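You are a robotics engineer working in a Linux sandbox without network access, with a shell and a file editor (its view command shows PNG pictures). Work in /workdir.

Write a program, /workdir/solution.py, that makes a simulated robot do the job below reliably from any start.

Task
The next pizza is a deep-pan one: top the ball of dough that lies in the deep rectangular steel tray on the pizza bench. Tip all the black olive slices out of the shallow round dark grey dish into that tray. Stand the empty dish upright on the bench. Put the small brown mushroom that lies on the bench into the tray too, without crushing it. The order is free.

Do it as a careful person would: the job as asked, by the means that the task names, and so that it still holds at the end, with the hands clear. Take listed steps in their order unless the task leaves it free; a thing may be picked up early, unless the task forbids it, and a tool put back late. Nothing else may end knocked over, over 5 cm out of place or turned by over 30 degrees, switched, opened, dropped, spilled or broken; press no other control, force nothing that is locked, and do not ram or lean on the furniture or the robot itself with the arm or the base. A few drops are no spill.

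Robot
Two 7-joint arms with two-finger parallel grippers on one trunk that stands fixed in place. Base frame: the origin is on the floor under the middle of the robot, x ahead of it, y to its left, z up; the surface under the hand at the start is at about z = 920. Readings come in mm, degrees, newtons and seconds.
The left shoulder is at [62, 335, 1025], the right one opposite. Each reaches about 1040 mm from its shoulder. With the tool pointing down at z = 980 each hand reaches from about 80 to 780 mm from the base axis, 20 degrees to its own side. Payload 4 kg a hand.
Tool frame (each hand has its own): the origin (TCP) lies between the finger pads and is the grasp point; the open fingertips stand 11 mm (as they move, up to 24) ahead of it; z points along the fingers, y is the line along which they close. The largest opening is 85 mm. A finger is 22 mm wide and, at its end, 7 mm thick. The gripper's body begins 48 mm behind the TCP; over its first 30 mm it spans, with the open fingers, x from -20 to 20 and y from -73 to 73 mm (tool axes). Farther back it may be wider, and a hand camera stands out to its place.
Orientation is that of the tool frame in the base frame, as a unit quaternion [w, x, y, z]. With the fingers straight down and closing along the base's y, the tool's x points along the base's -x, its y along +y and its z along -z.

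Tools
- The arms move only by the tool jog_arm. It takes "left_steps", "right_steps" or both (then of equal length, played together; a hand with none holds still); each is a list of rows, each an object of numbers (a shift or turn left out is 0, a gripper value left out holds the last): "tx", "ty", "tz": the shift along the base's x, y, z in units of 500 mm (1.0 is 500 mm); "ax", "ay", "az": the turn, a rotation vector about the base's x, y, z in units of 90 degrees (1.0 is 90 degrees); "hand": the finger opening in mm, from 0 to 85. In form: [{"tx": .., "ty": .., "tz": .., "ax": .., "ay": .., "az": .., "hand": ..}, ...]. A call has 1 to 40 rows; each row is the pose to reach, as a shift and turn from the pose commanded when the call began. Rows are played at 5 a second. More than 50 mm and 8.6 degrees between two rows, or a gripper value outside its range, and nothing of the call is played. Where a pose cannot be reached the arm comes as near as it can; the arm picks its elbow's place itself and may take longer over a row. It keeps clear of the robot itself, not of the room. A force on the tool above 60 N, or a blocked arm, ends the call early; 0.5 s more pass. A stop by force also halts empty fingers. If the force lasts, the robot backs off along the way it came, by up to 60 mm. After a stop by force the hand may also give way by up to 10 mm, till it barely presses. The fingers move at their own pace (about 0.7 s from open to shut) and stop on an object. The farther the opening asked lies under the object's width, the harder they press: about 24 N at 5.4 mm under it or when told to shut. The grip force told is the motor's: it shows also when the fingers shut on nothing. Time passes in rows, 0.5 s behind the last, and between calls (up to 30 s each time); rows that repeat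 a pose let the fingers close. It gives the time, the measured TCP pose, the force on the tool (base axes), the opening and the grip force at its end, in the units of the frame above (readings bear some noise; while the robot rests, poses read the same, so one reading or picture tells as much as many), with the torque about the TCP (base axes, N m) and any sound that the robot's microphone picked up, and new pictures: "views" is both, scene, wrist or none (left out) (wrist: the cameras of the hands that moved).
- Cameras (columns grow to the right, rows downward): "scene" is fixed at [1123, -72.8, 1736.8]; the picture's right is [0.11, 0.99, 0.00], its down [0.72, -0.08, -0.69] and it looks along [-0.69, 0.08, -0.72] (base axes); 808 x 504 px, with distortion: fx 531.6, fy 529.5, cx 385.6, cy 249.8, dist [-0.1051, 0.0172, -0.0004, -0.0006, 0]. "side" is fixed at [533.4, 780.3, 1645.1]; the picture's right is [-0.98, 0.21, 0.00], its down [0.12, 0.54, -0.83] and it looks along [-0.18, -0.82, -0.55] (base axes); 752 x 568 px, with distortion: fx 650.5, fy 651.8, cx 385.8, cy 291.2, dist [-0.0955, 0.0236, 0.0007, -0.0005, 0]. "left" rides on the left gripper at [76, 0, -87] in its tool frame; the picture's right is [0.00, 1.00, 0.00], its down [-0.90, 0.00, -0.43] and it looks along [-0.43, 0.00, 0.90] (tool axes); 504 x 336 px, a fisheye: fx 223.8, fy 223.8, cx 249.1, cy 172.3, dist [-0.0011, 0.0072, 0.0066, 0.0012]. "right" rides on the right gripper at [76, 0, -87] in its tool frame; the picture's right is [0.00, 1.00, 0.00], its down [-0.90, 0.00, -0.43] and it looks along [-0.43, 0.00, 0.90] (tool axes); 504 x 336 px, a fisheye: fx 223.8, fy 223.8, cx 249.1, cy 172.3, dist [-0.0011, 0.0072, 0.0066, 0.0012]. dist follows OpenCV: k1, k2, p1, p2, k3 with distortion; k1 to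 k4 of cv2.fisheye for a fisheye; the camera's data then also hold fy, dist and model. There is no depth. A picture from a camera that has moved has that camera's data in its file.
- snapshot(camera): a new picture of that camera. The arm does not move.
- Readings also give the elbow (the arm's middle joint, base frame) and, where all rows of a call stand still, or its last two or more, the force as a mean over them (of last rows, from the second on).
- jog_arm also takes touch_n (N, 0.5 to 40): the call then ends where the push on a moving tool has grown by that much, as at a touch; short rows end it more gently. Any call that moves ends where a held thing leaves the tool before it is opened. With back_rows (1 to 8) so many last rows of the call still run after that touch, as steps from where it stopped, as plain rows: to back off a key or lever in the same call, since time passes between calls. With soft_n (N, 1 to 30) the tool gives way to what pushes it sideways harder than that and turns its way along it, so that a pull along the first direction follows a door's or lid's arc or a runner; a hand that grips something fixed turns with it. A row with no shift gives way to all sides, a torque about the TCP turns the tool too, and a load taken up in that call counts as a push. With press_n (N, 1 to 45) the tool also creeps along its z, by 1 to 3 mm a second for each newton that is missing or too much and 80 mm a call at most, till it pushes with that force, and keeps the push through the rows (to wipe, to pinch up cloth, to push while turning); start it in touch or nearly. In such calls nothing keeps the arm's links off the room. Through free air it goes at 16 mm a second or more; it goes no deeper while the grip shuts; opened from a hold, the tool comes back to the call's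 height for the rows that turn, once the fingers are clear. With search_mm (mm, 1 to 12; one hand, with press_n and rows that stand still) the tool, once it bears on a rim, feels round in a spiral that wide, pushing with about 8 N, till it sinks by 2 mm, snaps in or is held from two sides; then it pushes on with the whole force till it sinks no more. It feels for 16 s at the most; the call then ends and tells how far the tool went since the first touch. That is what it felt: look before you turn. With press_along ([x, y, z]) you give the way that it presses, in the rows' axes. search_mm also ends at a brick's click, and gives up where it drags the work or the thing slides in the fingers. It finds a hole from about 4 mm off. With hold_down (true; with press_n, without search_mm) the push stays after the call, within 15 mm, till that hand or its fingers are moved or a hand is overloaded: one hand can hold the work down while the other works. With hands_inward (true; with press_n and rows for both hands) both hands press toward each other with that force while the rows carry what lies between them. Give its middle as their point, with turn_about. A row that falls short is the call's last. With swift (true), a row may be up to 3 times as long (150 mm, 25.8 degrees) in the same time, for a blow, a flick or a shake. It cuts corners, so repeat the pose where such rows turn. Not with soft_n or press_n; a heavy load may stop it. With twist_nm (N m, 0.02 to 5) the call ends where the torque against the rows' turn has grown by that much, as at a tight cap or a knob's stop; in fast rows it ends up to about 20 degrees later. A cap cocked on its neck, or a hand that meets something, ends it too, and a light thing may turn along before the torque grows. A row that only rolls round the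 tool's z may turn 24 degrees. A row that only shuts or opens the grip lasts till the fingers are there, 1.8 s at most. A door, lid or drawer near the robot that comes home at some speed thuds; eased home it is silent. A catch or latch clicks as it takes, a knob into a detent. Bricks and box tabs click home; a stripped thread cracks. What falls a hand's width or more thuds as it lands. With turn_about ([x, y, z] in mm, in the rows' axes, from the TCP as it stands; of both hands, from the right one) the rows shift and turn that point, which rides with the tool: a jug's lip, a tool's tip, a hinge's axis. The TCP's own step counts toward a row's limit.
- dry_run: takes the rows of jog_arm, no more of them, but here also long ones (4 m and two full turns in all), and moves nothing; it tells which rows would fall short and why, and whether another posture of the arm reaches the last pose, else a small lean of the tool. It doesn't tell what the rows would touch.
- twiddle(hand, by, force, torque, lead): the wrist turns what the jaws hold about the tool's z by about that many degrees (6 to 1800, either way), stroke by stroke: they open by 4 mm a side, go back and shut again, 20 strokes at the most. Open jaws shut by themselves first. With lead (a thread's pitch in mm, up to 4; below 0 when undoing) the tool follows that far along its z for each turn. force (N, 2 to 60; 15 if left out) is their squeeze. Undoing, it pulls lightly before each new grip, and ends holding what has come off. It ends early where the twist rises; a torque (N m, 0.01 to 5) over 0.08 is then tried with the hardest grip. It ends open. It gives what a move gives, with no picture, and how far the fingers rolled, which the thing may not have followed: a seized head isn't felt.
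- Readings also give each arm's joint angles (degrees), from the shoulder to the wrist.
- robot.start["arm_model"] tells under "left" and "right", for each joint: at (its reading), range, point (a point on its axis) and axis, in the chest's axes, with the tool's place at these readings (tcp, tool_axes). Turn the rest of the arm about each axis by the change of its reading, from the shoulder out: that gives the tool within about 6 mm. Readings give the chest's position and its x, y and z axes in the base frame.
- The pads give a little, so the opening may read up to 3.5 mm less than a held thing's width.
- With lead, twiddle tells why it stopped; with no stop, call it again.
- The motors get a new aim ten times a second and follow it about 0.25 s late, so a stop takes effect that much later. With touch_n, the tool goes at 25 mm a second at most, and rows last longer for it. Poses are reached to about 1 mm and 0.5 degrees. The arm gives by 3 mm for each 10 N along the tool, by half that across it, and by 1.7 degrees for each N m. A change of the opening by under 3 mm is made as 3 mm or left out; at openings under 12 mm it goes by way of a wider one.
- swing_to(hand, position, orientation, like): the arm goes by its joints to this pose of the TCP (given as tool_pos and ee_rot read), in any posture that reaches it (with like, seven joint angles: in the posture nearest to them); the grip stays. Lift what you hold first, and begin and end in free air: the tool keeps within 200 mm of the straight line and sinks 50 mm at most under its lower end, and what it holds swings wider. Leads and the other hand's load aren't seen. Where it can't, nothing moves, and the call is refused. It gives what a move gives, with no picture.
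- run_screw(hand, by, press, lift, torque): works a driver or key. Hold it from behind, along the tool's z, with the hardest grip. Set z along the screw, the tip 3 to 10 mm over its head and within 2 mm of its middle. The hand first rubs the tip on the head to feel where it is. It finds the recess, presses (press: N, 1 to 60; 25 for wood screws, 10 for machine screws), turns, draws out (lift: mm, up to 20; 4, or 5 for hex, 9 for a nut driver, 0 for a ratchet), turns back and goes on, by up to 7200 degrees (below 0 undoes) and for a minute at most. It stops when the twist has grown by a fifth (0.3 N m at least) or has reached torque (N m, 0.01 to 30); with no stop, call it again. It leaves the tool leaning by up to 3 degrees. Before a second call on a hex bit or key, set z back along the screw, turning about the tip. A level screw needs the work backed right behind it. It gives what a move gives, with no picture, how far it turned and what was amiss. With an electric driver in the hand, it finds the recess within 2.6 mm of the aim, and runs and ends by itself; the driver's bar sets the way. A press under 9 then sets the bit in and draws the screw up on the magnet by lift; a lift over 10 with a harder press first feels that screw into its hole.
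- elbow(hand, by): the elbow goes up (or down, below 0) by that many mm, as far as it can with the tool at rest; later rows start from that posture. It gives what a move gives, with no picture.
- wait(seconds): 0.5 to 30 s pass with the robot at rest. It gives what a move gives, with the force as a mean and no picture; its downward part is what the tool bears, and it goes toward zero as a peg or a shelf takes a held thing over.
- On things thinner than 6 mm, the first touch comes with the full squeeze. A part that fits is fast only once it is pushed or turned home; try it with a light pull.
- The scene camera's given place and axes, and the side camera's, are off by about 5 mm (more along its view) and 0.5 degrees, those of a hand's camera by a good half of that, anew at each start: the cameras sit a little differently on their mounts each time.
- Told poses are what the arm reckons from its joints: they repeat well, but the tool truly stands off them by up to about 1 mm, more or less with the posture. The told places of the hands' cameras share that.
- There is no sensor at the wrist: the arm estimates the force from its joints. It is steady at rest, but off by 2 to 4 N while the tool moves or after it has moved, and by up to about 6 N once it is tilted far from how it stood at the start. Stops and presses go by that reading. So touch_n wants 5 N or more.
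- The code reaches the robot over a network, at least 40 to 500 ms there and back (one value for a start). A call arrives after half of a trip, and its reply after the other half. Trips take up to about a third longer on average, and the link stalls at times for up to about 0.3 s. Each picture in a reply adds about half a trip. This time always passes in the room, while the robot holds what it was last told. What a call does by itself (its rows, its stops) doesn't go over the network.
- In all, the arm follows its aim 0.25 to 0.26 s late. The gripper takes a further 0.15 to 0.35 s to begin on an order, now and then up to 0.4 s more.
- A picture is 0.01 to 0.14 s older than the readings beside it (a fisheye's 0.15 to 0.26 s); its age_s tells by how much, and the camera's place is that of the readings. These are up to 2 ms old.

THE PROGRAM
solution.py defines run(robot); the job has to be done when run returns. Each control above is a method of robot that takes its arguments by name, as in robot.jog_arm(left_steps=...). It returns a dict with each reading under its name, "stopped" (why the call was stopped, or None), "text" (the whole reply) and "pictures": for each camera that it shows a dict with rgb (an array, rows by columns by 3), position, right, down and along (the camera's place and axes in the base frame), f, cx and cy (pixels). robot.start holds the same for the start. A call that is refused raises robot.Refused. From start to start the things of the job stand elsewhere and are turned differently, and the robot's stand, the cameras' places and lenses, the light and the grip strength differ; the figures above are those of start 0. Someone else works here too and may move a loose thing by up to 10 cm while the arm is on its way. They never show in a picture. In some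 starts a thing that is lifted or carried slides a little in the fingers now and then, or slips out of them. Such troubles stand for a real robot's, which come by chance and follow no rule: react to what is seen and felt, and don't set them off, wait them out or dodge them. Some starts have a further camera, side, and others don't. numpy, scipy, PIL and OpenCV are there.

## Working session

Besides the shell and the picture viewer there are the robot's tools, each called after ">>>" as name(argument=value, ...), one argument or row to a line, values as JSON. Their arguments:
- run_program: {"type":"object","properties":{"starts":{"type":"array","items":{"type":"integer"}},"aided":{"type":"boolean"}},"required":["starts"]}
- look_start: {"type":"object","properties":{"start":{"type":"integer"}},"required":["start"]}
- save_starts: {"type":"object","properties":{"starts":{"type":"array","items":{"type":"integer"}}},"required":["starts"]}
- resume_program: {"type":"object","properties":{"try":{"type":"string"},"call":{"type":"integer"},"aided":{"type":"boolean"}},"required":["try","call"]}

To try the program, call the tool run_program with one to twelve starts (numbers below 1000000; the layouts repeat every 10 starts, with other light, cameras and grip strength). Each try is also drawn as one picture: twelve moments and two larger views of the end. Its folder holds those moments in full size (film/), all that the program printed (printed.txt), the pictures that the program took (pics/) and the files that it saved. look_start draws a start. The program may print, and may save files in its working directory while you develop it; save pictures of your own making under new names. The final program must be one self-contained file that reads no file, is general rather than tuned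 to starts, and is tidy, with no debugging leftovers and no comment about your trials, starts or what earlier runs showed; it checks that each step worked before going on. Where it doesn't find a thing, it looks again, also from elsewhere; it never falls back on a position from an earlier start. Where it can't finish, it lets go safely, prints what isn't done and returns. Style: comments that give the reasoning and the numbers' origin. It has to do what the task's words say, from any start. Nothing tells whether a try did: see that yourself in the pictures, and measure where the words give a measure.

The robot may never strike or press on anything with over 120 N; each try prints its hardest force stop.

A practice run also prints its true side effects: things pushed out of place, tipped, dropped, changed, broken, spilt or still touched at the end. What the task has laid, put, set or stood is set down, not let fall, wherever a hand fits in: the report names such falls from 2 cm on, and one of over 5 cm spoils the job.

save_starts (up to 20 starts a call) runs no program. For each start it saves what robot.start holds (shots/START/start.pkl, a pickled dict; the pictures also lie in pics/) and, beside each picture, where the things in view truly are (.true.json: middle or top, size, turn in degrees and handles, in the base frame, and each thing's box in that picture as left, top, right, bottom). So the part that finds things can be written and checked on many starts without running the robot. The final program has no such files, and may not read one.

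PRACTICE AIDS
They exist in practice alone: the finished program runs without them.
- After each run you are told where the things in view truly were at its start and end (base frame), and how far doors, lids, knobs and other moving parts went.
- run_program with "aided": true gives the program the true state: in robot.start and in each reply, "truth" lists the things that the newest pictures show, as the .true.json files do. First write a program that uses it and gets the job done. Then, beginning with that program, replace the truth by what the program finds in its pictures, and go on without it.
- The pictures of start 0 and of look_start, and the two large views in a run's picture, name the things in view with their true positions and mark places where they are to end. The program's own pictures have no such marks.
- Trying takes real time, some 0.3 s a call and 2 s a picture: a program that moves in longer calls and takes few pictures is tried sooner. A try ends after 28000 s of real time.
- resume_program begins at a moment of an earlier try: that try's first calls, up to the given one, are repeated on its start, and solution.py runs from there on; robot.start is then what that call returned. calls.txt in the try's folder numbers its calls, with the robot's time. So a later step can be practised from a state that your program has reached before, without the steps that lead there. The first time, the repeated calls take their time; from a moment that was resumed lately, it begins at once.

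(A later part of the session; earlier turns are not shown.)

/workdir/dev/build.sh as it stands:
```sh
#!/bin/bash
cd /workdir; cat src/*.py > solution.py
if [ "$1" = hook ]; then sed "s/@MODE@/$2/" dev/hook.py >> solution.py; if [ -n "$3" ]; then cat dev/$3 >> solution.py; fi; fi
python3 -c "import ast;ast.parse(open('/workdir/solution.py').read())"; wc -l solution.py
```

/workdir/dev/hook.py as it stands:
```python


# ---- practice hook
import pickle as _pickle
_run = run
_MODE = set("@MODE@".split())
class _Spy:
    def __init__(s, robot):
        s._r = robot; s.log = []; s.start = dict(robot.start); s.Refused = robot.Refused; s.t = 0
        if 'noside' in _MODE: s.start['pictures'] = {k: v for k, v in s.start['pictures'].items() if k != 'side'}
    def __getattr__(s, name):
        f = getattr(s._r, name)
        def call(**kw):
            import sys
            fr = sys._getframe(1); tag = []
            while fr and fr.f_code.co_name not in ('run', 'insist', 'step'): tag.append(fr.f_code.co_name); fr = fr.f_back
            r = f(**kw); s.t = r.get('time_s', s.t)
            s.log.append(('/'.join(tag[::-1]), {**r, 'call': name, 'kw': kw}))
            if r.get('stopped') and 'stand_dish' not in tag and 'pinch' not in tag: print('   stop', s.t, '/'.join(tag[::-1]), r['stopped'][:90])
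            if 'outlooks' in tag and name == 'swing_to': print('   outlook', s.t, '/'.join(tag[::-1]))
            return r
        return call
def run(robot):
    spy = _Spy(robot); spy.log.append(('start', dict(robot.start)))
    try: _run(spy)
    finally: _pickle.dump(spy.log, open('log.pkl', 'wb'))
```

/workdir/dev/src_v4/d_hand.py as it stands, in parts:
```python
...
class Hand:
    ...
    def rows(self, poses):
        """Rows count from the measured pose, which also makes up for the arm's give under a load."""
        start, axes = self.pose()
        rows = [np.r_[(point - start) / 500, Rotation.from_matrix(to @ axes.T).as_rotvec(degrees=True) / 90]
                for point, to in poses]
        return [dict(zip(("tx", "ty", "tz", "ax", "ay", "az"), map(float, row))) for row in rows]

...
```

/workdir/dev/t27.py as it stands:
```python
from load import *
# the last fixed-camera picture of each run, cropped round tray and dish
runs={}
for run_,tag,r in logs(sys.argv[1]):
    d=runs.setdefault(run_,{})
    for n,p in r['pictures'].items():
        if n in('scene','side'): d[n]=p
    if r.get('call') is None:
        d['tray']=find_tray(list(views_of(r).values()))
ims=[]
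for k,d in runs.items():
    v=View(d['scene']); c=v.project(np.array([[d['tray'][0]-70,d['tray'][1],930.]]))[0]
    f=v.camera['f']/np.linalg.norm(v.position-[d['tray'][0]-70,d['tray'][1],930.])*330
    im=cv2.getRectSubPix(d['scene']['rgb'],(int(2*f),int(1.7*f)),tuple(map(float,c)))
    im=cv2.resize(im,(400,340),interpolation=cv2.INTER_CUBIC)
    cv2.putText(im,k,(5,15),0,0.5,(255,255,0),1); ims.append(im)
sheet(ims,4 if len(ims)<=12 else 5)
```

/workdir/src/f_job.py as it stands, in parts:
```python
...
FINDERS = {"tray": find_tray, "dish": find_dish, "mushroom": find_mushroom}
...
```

>>> run_program(
  starts=[30,31,32,33,34,35,36,37,38,39],
  aided=true,
)

```text
start 30: the program ran to its end; ended at 289 s after 195 calls; force stops 0; side effects: none; picture: runs/043_start30/film.png
truly, at the start (base frame, mm): stoneware dish middle [376.0, -92.0, 943.0], turned 98.0 degrees; dough tray middle [660.0, -30.0, 970.0], turned 90.0 degrees; pizza bench top [677.0, -360.0, 920.0], turned 90.0 degrees; mushroom middle [316.0, 215.0, 942.0], turned -165.0 degrees
truly, at the end (base frame, mm): stoneware dish middle [370.0, -100.0, 943.0], turned 90.0 degrees; dough tray middle [660.0, -30.0, 970.0], turned 90.0 degrees; pizza bench top [677.0, -360.0, 920.0], turned 90.0 degrees; mushroom middle [608.0, 30.0, 946.0], turned -68.0 degrees; sauce ladle middle [365.0, 460.0, 950.0], turned 98.0 degrees; serving spoon middle [455.0, 450.0, 931.0], turned 93.0 degrees; kitchen scale tare button middle [549.0, 420.0, 939.0], slid to -0.0 (shut 0.0, open 2.0); baking paper middle [565.0, -403.0, 924.0], its own corners [[732.0, -565.0, 971.0], [733.0, -246.0, 970.0], [388.0, -228.0, 920.0], [388.0, -576.0, 921.0]], 100% lying open; pizza middle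 [568.0, -398.0, 923.0]; pepper strip middle [591.0, -514.0, 929.0]; kitchen scale middle [635.0, 475.0, 929.0], turned -90.0 degrees
truly, parts that move: kitchen scale tare button slides from 0 (shut) to 2 (open) mm: -0 at the start, -0 to -0 on the way, -0 at the end; top bench unit drawer slides from 0 (shut) to 475 (open) mm: 0 at the start, 0 to 0 on the way, 0 at the end
FAKE {'mushroom': 4, 'dish': 3, 'sag': 1} [ 0. 69.]
FAKE mushroom [16. 15.]
Done: finding the tray with the dough
   MOVED mushroom 22.8
Broke off: the mushroom was moved at the last moment
Done: putting the mushroom into the tray
   MOVED dish 126.1
   SAG 156.8 0
Broke off: fake sag
Done: emptying the dish into the tray and standing it back
Done: taking the left hand away
Done: taking the right hand away

start 31: the program ran to its end; ended at 290 s after 193 calls; force stops 0; side effects: none; picture: runs/043_start31/film.png
truly, at the start (base frame, mm): stoneware dish middle [350.0, -113.0, 943.0], turned 90.0 degrees; dough tray middle [610.0, -30.0, 970.0], turned 90.0 degrees; pizza bench top [627.0, -360.0, 920.0], turned 90.0 degrees; mushroom middle [337.0, 120.0, 942.0], turned 158.0 degrees; dough ball middle [640.0, -30.0, 944.0]
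truly, at the end (base frame, mm): stoneware dish middle [351.0, -113.0, 943.0], turned 90.0 degrees; dough tray middle [610.0, -30.0, 970.0], turned 90.0 degrees; pizza bench top [627.0, -360.0, 920.0], turned 90.0 degrees; mushroom middle [586.0, 39.0, 946.0], turned -153.0 degrees; sauce ladle middle [315.0, 460.0, 950.0], turned 98.0 degrees; serving spoon middle [405.0, 450.0, 931.0], turned 93.0 degrees; kitchen scale tare button middle [499.0, 420.0, 939.0], slid to -0.0 (shut 0.0, open 2.0); baking paper middle [515.0, -403.0, 924.0], its own corners [[682.0, -565.0, 971.0], [683.0, -247.0, 970.0], [338.0, -228.0, 920.0], [338.0, -576.0, 921.0]], 100% lying open; pizza middle [518.0, -398.0, 923.0]; pepper strip middle [541.0, -515.0, 929.0]; kitchen scale middle [585.0, 475.0, 929.0], turned -90.0 degrees
truly, parts that move: kitchen scale tare button slides from 0 (shut) to 2 (open) mm: -0 at the start, -0 to -0 on the way, -0 at the end; top bench unit drawer slides from 0 (shut) to 475 (open) mm: 0 at the start, 0 to 0 on the way, 0 at the end
FAKE {'mushroom': 1, 'dish': 1, 'sag': 1} [  0. -47.]
FAKE mushroom [23.  7.]
Done: finding the tray with the dough
   MOVED mushroom 16.3
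Done: putting the mushroom into the tray
   MOVED dish 118.1
   SAG 147.1 0
Broke off: fake sag
Done: emptying the dish into the tray and standing it back
Done: taking the left hand away
Done: taking the right hand away

start 32: the program ran to its end; ended at 224 s after 203 calls; force stops 0; side effects: none; picture: runs/043_start32/film.png
truly, at the start (base frame, mm): stoneware dish middle [450.0, -63.0, 943.0], turned 90.0 degrees; dough tray middle [710.0, 20.0, 970.0], turned 90.0 degrees; pizza bench top [727.0, -310.0, 920.0], turned 90.0 degrees; mushroom middle [639.0, 264.0, 942.0], turned -174.0 degrees
truly, at the end (base frame, mm): stoneware dish middle [443.0, -62.0, 943.0], turned 90.0 degrees; dough tray middle [710.0, 20.0, 970.0], turned 90.0 degrees; pizza bench top [727.0, -310.0, 920.0], turned 90.0 degrees; mushroom middle [661.0, 79.0, 946.0], turned 110.0 degrees; sauce ladle middle [415.0, 510.0, 950.0], turned 98.0 degrees; serving spoon middle [505.0, 500.0, 931.0], turned 93.0 degrees; kitchen scale tare button middle [599.0, 470.0, 939.0], slid to -0.0 (shut 0.0, open 2.0); baking paper middle [615.0, -353.0, 924.0], its own corners [[782.0, -515.0, 971.0], [783.0, -197.0, 970.0], [438.0, -178.0, 920.0], [438.0, -526.0, 921.0]], 100% lying open; pizza middle [618.0, -348.0, 923.0]; pepper strip middle [641.0, -465.0, 929.0]
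truly, parts that move: kitchen scale tare button slides from 0 (shut) to 2 (open) mm: -0 at the start, -0 to -0 on the way, -0 at the end; top bench unit drawer slides from 0 (shut) to 475 (open) mm: 0 at the start, 0 to 0 on the way, 0 at the end
FAKE {'mushroom': 4, 'dish': 1, 'sag': 1} [ 0. 89.]
FAKE mushroom [41. 26.]
Done: finding the tray with the dough
   stop 20.8 move_mushroom/move stopped in row 7 (left hand): the force on the tool changed by as much as was asked; the c
Broke off: the hand met something on its way down to the mushroom
   MOVED mushroom 29.5
Done: putting the mushroom into the tray
   MOVED dish 104.9
   SAG 126.8 0
Broke off: fake sag
Done: emptying the dish into the tray and standing it back
Done: taking the left hand away
Done: taking the right hand away

start 33: the program ran to its end; ended at 278 s after 210 calls; force stops 0; side effects: none; picture: runs/043_start33/film.png
truly, at the start (base frame, mm): stoneware dish middle [400.0, -63.0, 943.0], turned 90.0 degrees; dough tray middle [660.0, 20.0, 970.0], turned 90.0 degrees; pizza bench top [677.0, -310.0, 920.0], turned 90.0 degrees; mushroom middle [479.0, 99.0, 942.0], turned -42.0 degrees
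truly, at the end (base frame, mm): stoneware dish middle [405.0, -64.0, 943.0], turned 89.0 degrees; dough tray middle [660.0, 20.0, 970.0], turned 90.0 degrees; pizza bench top [677.0, -310.0, 920.0], turned 90.0 degrees; mushroom middle [606.0, 79.0, 946.0], turned 111.0 degrees; sauce ladle middle [365.0, 510.0, 950.0], turned 98.0 degrees; serving spoon middle [455.0, 500.0, 931.0], turned 93.0 degrees; kitchen scale tare button middle [549.0, 470.0, 939.0], slid to -0.0 (shut 0.0, open 2.0); baking paper middle [565.0, -353.0, 924.0], its own corners [[732.0, -515.0, 971.0], [733.0, -197.0, 970.0], [388.0, -178.0, 920.0], [388.0, -526.0, 921.0]], 100% lying open; pizza middle [568.0, -348.0, 923.0]; pepper strip middle [591.0, -465.0, 929.0]; kitchen scale middle [635.0, 525.0, 929.0], turned -90.0 degrees
truly, parts that move: kitchen scale tare button slides from 0 (shut) to 2 (open) mm: -0 at the start, -0 to -0 on the way, -0 at the end; top bench unit drawer slides from 0 (shut) to 475 (open) mm: 0 at the start, 0 to 0 on the way, 0 at the end
FAKE {'mushroom': 4, 'dish': 0, 'sag': 3} [ 0. 39.]
FAKE mushroom [-47.  -3.]
Done: finding the tray with the dough
   stop 27.4 move_mushroom/move stopped in row 5 (left hand): the force on the tool changed by as much as was asked; the c
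Broke off: the hand met something on its way down to the mushroom
   MOVED mushroom 37.1
Done: putting the mushroom into the tray
   MOVED dish 116.9
   SAG 152.8 55
Broke off: fake sag
Done: emptying the dish into the tray and standing it back
Done: taking the left hand away
Done: taking the right hand away

start 34: the program ran to its end; ended at 315 s after 221 calls; force stops 0; side effects: none; picture: runs/043_start34/film.png
truly, at the start (base frame, mm): stoneware dish middle [395.0, -13.0, 943.0], turned -2.0 degrees; dough tray middle [660.0, 20.0, 970.0], turned 90.0 degrees; pizza bench top [677.0, -310.0, 920.0], turned 90.0 degrees; mushroom middle [587.0, 264.0, 942.0], turned 2.0 degrees; baking paper middle [565.0, -353.0, 924.0], its own corners [[732.0, -515.0, 971.0], [733.0, -197.0, 970.0], [388.0, -178.0, 920.0], [388.0, -526.0, 921.0]], 100% lying open; pizza middle [568.0, -348.0, 923.0]; pepper strip middle [591.0, -465.0, 929.0]; top bench unit drawer middle [528.0, -290.0, 744.0], slid to 0.0 (shut 0.0, open 475.0)
truly, at the end (base frame, mm): stoneware dish middle [396.0, -18.0, 943.0], turned -5.0 degrees; dough tray middle [660.0, 20.0, 970.0], turned 90.0 degrees; pizza bench top [677.0, -310.0, 920.0], turned 90.0 degrees; mushroom middle [608.0, 79.0, 943.0], turned -112.0 degrees; sauce ladle middle [365.0, 510.0, 950.0], turned 98.0 degrees; serving spoon middle [455.0, 500.0, 931.0], turned 93.0 degrees; kitchen scale tare button middle [549.0, 470.0, 939.0], slid to -0.0 (shut 0.0, open 2.0); baking paper middle [565.0, -353.0, 924.0], its own corners [[732.0, -515.0, 971.0], [733.0, -197.0, 970.0], [388.0, -178.0, 920.0], [388.0, -526.0, 921.0]], 100% lying open; pizza middle [568.0, -348.0, 923.0]; pepper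 strip middle [591.0, -465.0, 929.0]; kitchen scale middle [635.0, 525.0, 929.0], turned -90.0 degrees
truly, parts that move: top bench unit drawer slides from 0 (shut) to 475 (open) mm: 0 at the start, 0 to 0 on the way, 0 at the end; kitchen scale tare button slides from 0 (shut) to 2 (open) mm: -0 at the start, -0 to -0 on the way, -0 at the end
FAKE {'mushroom': 4, 'dish': 2, 'sag': 2} [ 0. 96.]
FAKE mushroom [-39. -39.]
Done: finding the tray with the dough
   MOVED mushroom 37.3
Broke off: the mushroom was moved at the last moment
Done: putting the mushroom into the tray
   MOVED dish 166.5
   SAG 198.1 20
Broke off: fake sag
Done: emptying the dish into the tray and standing it back
Done: taking the left hand away
Done: taking the right hand away

start 35: the program ran to its end; ended at 187 s after 181 calls; force stops 0; side effects: none; picture: runs/043_start35/film.png
truly, at the start (base frame, mm): stoneware dish middle [400.0, -63.0, 943.0], turned 90.0 degrees; dough tray middle [660.0, 20.0, 970.0], turned 90.0 degrees; pizza bench top [677.0, -310.0, 920.0], turned 90.0 degrees; mushroom middle [481.0, 229.0, 942.0], turned 111.0 degrees
truly, at the end (base frame, mm): stoneware dish middle [399.0, -63.0, 943.0], turned 92.0 degrees; dough tray middle [660.0, 20.0, 970.0], turned 90.0 degrees; pizza bench top [677.0, -310.0, 920.0], turned 90.0 degrees; mushroom middle [611.0, 81.0, 946.0], turned -179.0 degrees; sauce ladle middle [365.0, 510.0, 950.0], turned 98.0 degrees; serving spoon middle [455.0, 500.0, 931.0], turned 93.0 degrees; kitchen scale tare button middle [549.0, 470.0, 939.0], slid to -0.0 (shut 0.0, open 2.0); baking paper middle [565.0, -353.0, 924.0], its own corners [[732.0, -515.0, 971.0], [733.0, -197.0, 970.0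], [388.0, -178.0, 920.0], [388.0, -526.0, 921.0]], 100% lying open; pizza middle [568.0, -348.0, 923.0]; pepper strip middle [591.0, -465.0, 929.0]; kitchen scale middle [635.0, 525.0, 929.0], turned -90.0 degrees
truly, parts that move: kitchen scale tare button slides from 0 (shut) to 2 (open) mm: -0 at the start, -0 to -0 on the way, -0 at the end; top bench unit drawer slides from 0 (shut) to 475 (open) mm: 0 at the start, 0 to 0 on the way, 0 at the end
FAKE {'mushroom': 2, 'dish': 3, 'sag': 0} [ 0. 70.]
FAKE mushroom [-41.   7.]
Done: finding the tray with the dough
   MOVED mushroom 14.1
Done: putting the mushroom into the tray
   MOVED dish 84.8
   SAG 102.7 1
Broke off: fake sag
Done: emptying the dish into the tray and standing it back
Done: taking the left hand away
Done: taking the right hand away

start 36: the program ran to its end; ended at 212 s after 179 calls; force stops 0; side effects: none; picture: runs/043_start36/film.png
truly, at the start (base frame, mm): stoneware dish middle [350.0, -63.0, 943.0], turned 90.0 degrees; dough tray middle [610.0, 20.0, 970.0], turned 90.0 degrees; pizza bench top [627.0, -310.0, 920.0], turned 90.0 degrees; mushroom middle [420.0, 89.0, 942.0], turned -61.0 degrees; pizza middle [518.0, -348.0, 923.0]
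truly, at the end (base frame, mm): stoneware dish middle [351.0, -63.0, 943.0], turned 90.0 degrees; dough tray middle [610.0, 20.0, 970.0], turned 90.0 degrees; pizza bench top [627.0, -310.0, 920.0], turned 90.0 degrees; mushroom middle [588.0, 90.0, 946.0], turned 19.0 degrees; sauce ladle middle [315.0, 510.0, 950.0], turned 98.0 degrees; kitchen scale tare button middle [499.0, 470.0, 939.0], slid to -0.0 (shut 0.0, open 2.0); baking paper middle [515.0, -353.0, 924.0], its own corners [[682.0, -515.0, 971.0], [683.0, -197.0, 970.0], [338.0, -178.0, 920.0], [338.0, -526.0, 921.0]], 100% lying open; pizza middle [518.0, -348.0, 923.0]; serving spoon middle [405.0, 500.0, 931.0], turned 93.0 degrees; pepper strip middle [541.0, -465.0, 929.0]; kitchen scale middle [585.0, 525.0, 929.0], turned -90.0 degrees
truly, parts that move: kitchen scale tare button slides from 0 (shut) to 2 (open) mm: -0 at the start, -0 to -0 on the way, -0 at the end; top bench unit drawer slides from 0 (shut) to 475 (open) mm: 0 at the start, 0 to 0 on the way, 0 at the end
FAKE {'mushroom': 2, 'dish': 0, 'sag': 0} [  0. -69.]
FAKE mushroom [-27.  23.]
Done: finding the tray with the dough
   MOVED mushroom 13.9
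Done: putting the mushroom into the tray
   MOVED dish 89.6
   SAG 107.1 1
Broke off: fake sag
Done: emptying the dish into the tray and standing it back
Done: taking the left hand away
Done: taking the right hand away

start 37: the program ran to its end; ended at 215 s after 210 calls; force stops 0; side effects: none; picture: runs/043_start37/film.png
truly, at the start (base frame, mm): stoneware dish middle [354.0, 25.0, 943.0], turned -173.0 degrees; dough tray middle [610.0, 20.0, 970.0], turned 90.0 degrees; pizza bench top [627.0, -310.0, 920.0], turned 90.0 degrees; mushroom middle [278.0, 220.0, 942.0], turned 56.0 degrees; baking paper middle [515.0, -353.0, 924.0], its own corners [[682.0, -515.0, 971.0], [683.0, -197.0, 970.0], [338.0, -178.0, 920.0], [338.0, -526.0, 921.0]], 100% lying open; pizza middle [518.0, -348.0, 923.0]; pepper strip middle [541.0, -465.0, 929.0]; top bench unit drawer middle [478.0, -290.0, 744.0], slid to 0.0 (shut 0.0, open 475.0)
truly, at the end (base frame, mm): stoneware dish middle [359.0, 27.0, 943.0], turned -169.0 degrees; dough tray middle [610.0, 20.0, 970.0], turned 90.0 degrees; pizza bench top [627.0, -310.0, 920.0], turned 90.0 degrees; mushroom middle [588.0, -58.0, 946.0], turned -111.0 degrees; sauce ladle middle [315.0, 510.0, 950.0], turned 98.0 degrees; kitchen scale tare button middle [499.0, 470.0, 939.0], slid to -0.0 (shut 0.0, open 2.0); baking paper middle [515.0, -353.0, 924.0], its own corners [[682.0, -515.0, 971.0], [683.0, -197.0, 970.0], [338.0, -178.0, 920.0], [338.0, -526.0, 921.0]], 100% lying open; pizza middle [518.0, -348.0, 923.0]; serving spoon middle [405.0, 500.0, 931.0], turned 93.0 degrees; pepper strip middle [541.0, -465.0, 929.0]; kitchen scale middle [585.0, 525.0, 929.0], turned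 -90.0 degrees
truly, parts that move: top bench unit drawer slides from 0 (shut) to 475 (open) mm: 0 at the start, 0 to 0 on the way, 0 at the end; kitchen scale tare button slides from 0 (shut) to 2 (open) mm: -0 at the start, -0 to -0 on the way, -0 at the end
FAKE {'mushroom': 2, 'dish': 2, 'sag': 3} [  0. -31.]
FAKE mushroom [41. -3.]
Done: finding the tray with the dough
   MOVED mushroom 16.5
Done: putting the mushroom into the tray
   MOVED dish 89.3
   SAG 115.7 55
Broke off: fake sag
Done: emptying the dish into the tray and standing it back
Done: taking the left hand away
Done: taking the right hand away

start 38: the program ran to its end; ended at 246 s after 204 calls; force stops 0; side effects: none; picture: runs/043_start38/film.png
truly, at the start (base frame, mm): stoneware dish middle [400.0, -113.0, 943.0], turned 90.0 degrees; dough tray middle [660.0, -30.0, 970.0], turned 90.0 degrees; pizza bench top [677.0, -360.0, 920.0], turned 90.0 degrees; mushroom middle [434.0, 214.0, 942.0], turned -161.0 degrees
truly, at the end (base frame, mm): stoneware dish middle [400.0, -110.0, 943.0], turned 90.0 degrees; dough tray middle [660.0, -30.0, 970.0], turned 90.0 degrees; pizza bench top [677.0, -360.0, 920.0], turned 90.0 degrees; mushroom middle [609.0, 29.0, 946.0], turned -73.0 degrees; sauce ladle middle [365.0, 460.0, 950.0], turned 98.0 degrees; serving spoon middle [455.0, 450.0, 931.0], turned 93.0 degrees; kitchen scale tare button middle [549.0, 420.0, 939.0], slid to -0.0 (shut 0.0, open 2.0); baking paper middle [565.0, -403.0, 924.0], its own corners [[732.0, -565.0, 971.0], [733.0, -247.0, 970.0], [388.0, -228.0, 920.0], [388.0, -576.0, 921.0]], 100% lying open; pizza middle [568.0, -398.0, 923.0]; pepper strip middle [591.0, -515.0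, 929.0]; kitchen scale middle [635.0, 475.0, 929.0], turned -90.0 degrees
truly, parts that move: kitchen scale tare button slides from 0 (shut) to 2 (open) mm: -0 at the start, -0 to -0 on the way, -0 at the end; top bench unit drawer slides from 0 (shut) to 475 (open) mm: 0 at the start, 0 to 0 on the way, 0 at the end
FAKE {'mushroom': 4, 'dish': 3, 'sag': 2} [  0. -74.]
FAKE mushroom [ 24. -44.]
Done: finding the tray with the dough
   MOVED mushroom 19.5
Broke off: the mushroom was moved at the last moment
Done: putting the mushroom into the tray
   MOVED dish 99.5
   SAG 127.5 20
Broke off: fake sag
Done: emptying the dish into the tray and standing it back
Done: taking the left hand away
Done: taking the right hand away

start 39: the program ran to its end; ended at 281 s after 197 calls; force stops 0; side effects: none; picture: runs/043_start39/film.png
truly, at the start (base frame, mm): stoneware dish middle [450.0, -13.0, 943.0], turned 90.0 degrees; dough tray middle [710.0, 70.0, 970.0], turned 90.0 degrees; pizza bench top [727.0, -260.0, 920.0], turned 90.0 degrees; mushroom middle [667.0, 273.0, 942.0], turned -83.0 degrees
truly, at the end (base frame, mm): stoneware dish middle [447.0, -14.0, 943.0], turned 91.0 degrees; dough tray middle [710.0, 70.0, 970.0], turned 90.0 degrees; pizza bench top [727.0, -260.0, 920.0], turned 90.0 degrees; mushroom middle [693.0, 130.0, 944.0], turned -148.0 degrees; sauce ladle middle [415.0, 560.0, 950.0], turned 98.0 degrees; serving spoon middle [505.0, 550.0, 931.0], turned 93.0 degrees; baking paper middle [615.0, -303.0, 924.0], its own corners [[782.0, -465.0, 971.0], [783.0, -147.0, 970.0], [438.0, -128.0, 920.0], [438.0, -476.0, 921.0]], 100% lying open; kitchen scale tare button middle [599.0, 520.0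, 939.0], slid to -0.0 (shut 0.0, open 2.0); pizza middle [618.0, -298.0, 923.0]; pepper strip middle [641.0, -415.0, 929.0]
truly, parts that move: kitchen scale tare button slides from 0 (shut) to 2 (open) mm: -0 at the start, -0 to -0 on the way, -0 at the end; top bench unit drawer slides from 0 (shut) to 475 (open) mm: 0 at the start, 0 to 0 on the way, 0 at the end
FAKE {'mushroom': 2, 'dish': 0, 'sag': 3} [ 0. 24.]
FAKE mushroom [-44.   1.]
Done: finding the tray with the dough
   MOVED mushroom 23.4
Done: putting the mushroom into the tray
   MOVED dish 109.7
   SAG 149.7 55
Broke off: fake sag
Done: emptying the dish into the tray and standing it back
Done: taking the left hand away
Done: taking the right hand away
```

```bash
cd /workdir/dev; python3 t27.py '043_*'
```

```text
(no output)
```

View /workdir/v/a.png

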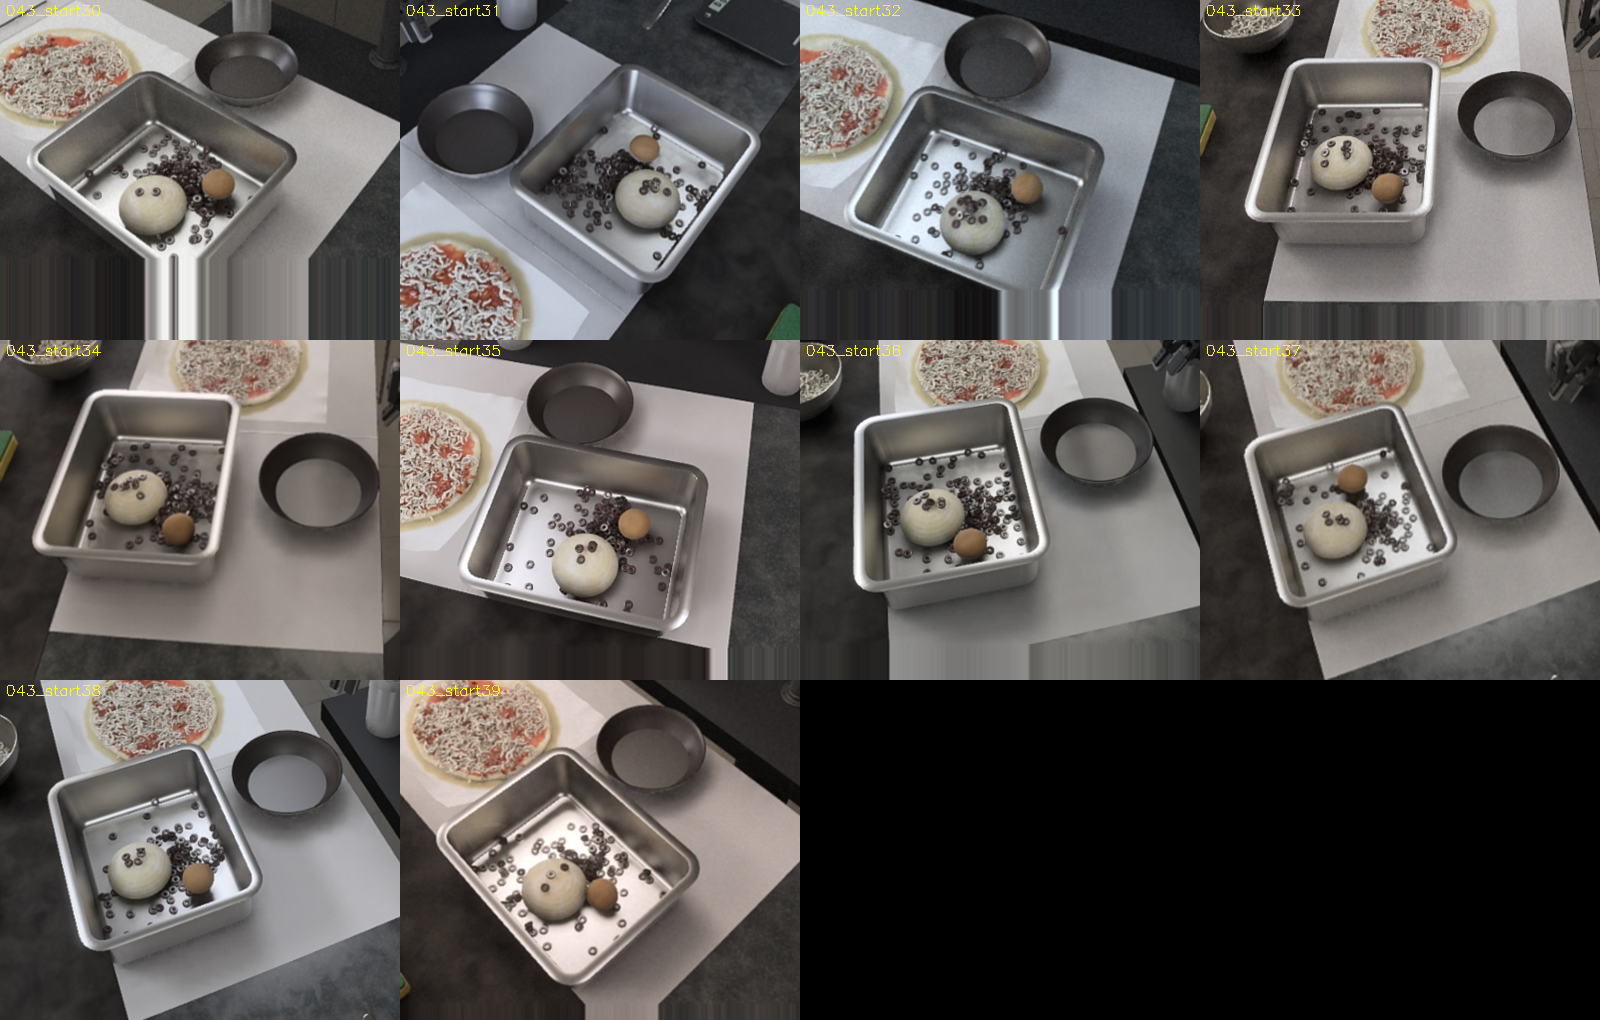

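```bash
cd /workdir; cat > dev/f2.py <<'E'

# ---- faked troubles: the mushroom and the dish are let slip once; the tray is seen at a phantom place for a while
import sys as _sys
_run_plain = _run
def _in(name):
    fr = _sys._getframe(1)
    while fr:
        if fr.f_code.co_name == name: return True
        fr = fr.f_back
    return False
def _run(robot):
    global find_tray
    rng = np.random.default_rng(int(robot.start['pictures']['scene']['rgb'].sum()) + SEED)
    a = rng.uniform(-1.57, 1.57)
    left = {'m': int(rng.integers(0, 3)), 'd': int(rng.integers(0, 2)), 'tray': int(rng.integers(1, 4))}
    ph = np.r_[rng.uniform(20, 100) * np.array([0.4 * np.cos(a), np.sin(a)]), 0]
    print('FAKE', left, ph.round())
    ft = find_tray
    def find_tray(views, near=None):
        off = 0 * ph
        if _in('pour') and left['tray'] >= 0:
            left['tray'] -= 1
            if left['tray'] > 0: off = ph
            if left['tray'] == 0: print('   MOVED tray', robot.t)
        r = ft(views, None if near is None else near - off * (left['tray'] < 0))
        return None if r is None else r + off
    FINDERS['tray'] = find_tray
    class R:
        def __getattr__(s, n): return getattr(robot, n)
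        def jog_arm(s, **kw):
            key = next(k for k in kw if k.endswith('_steps')); rows = kw[key]; side = key[:-6]
            what = 'm' if _in('lay_mushroom') else 'd' if _in('lift_dish') else None
            if what and 'tx' in rows[0]:
                left[what] -= 1
                if left[what] == -1:
                    n = int(rng.integers(1, len(rows) + 1)) if what == 'm' else 1
                    r = robot.jog_arm(**{key: rows[:n]}); w = r[side + '_width']
                    r = robot.jog_arm(**{key: [{'hand': w + 20}] * 4})
                    r = robot.jog_arm(**{key: [{'tz': 0.09}]}) if what == 'd' else r
                    r = robot.jog_arm(**{key: [{'hand': w - 0.5 if what == 'm' else 0}] * 4})
                    print('   SLIP', what, robot.t, r[side + '_tool_pos'])
                    return {**r, 'stopped': 'the held thing left the tool'}
            return robot.jog_arm(**kw)
    _run_plain(R())
SEED = 0
E
dev/build.sh hook "" f2.py
```

```text
1121 solution.py
```

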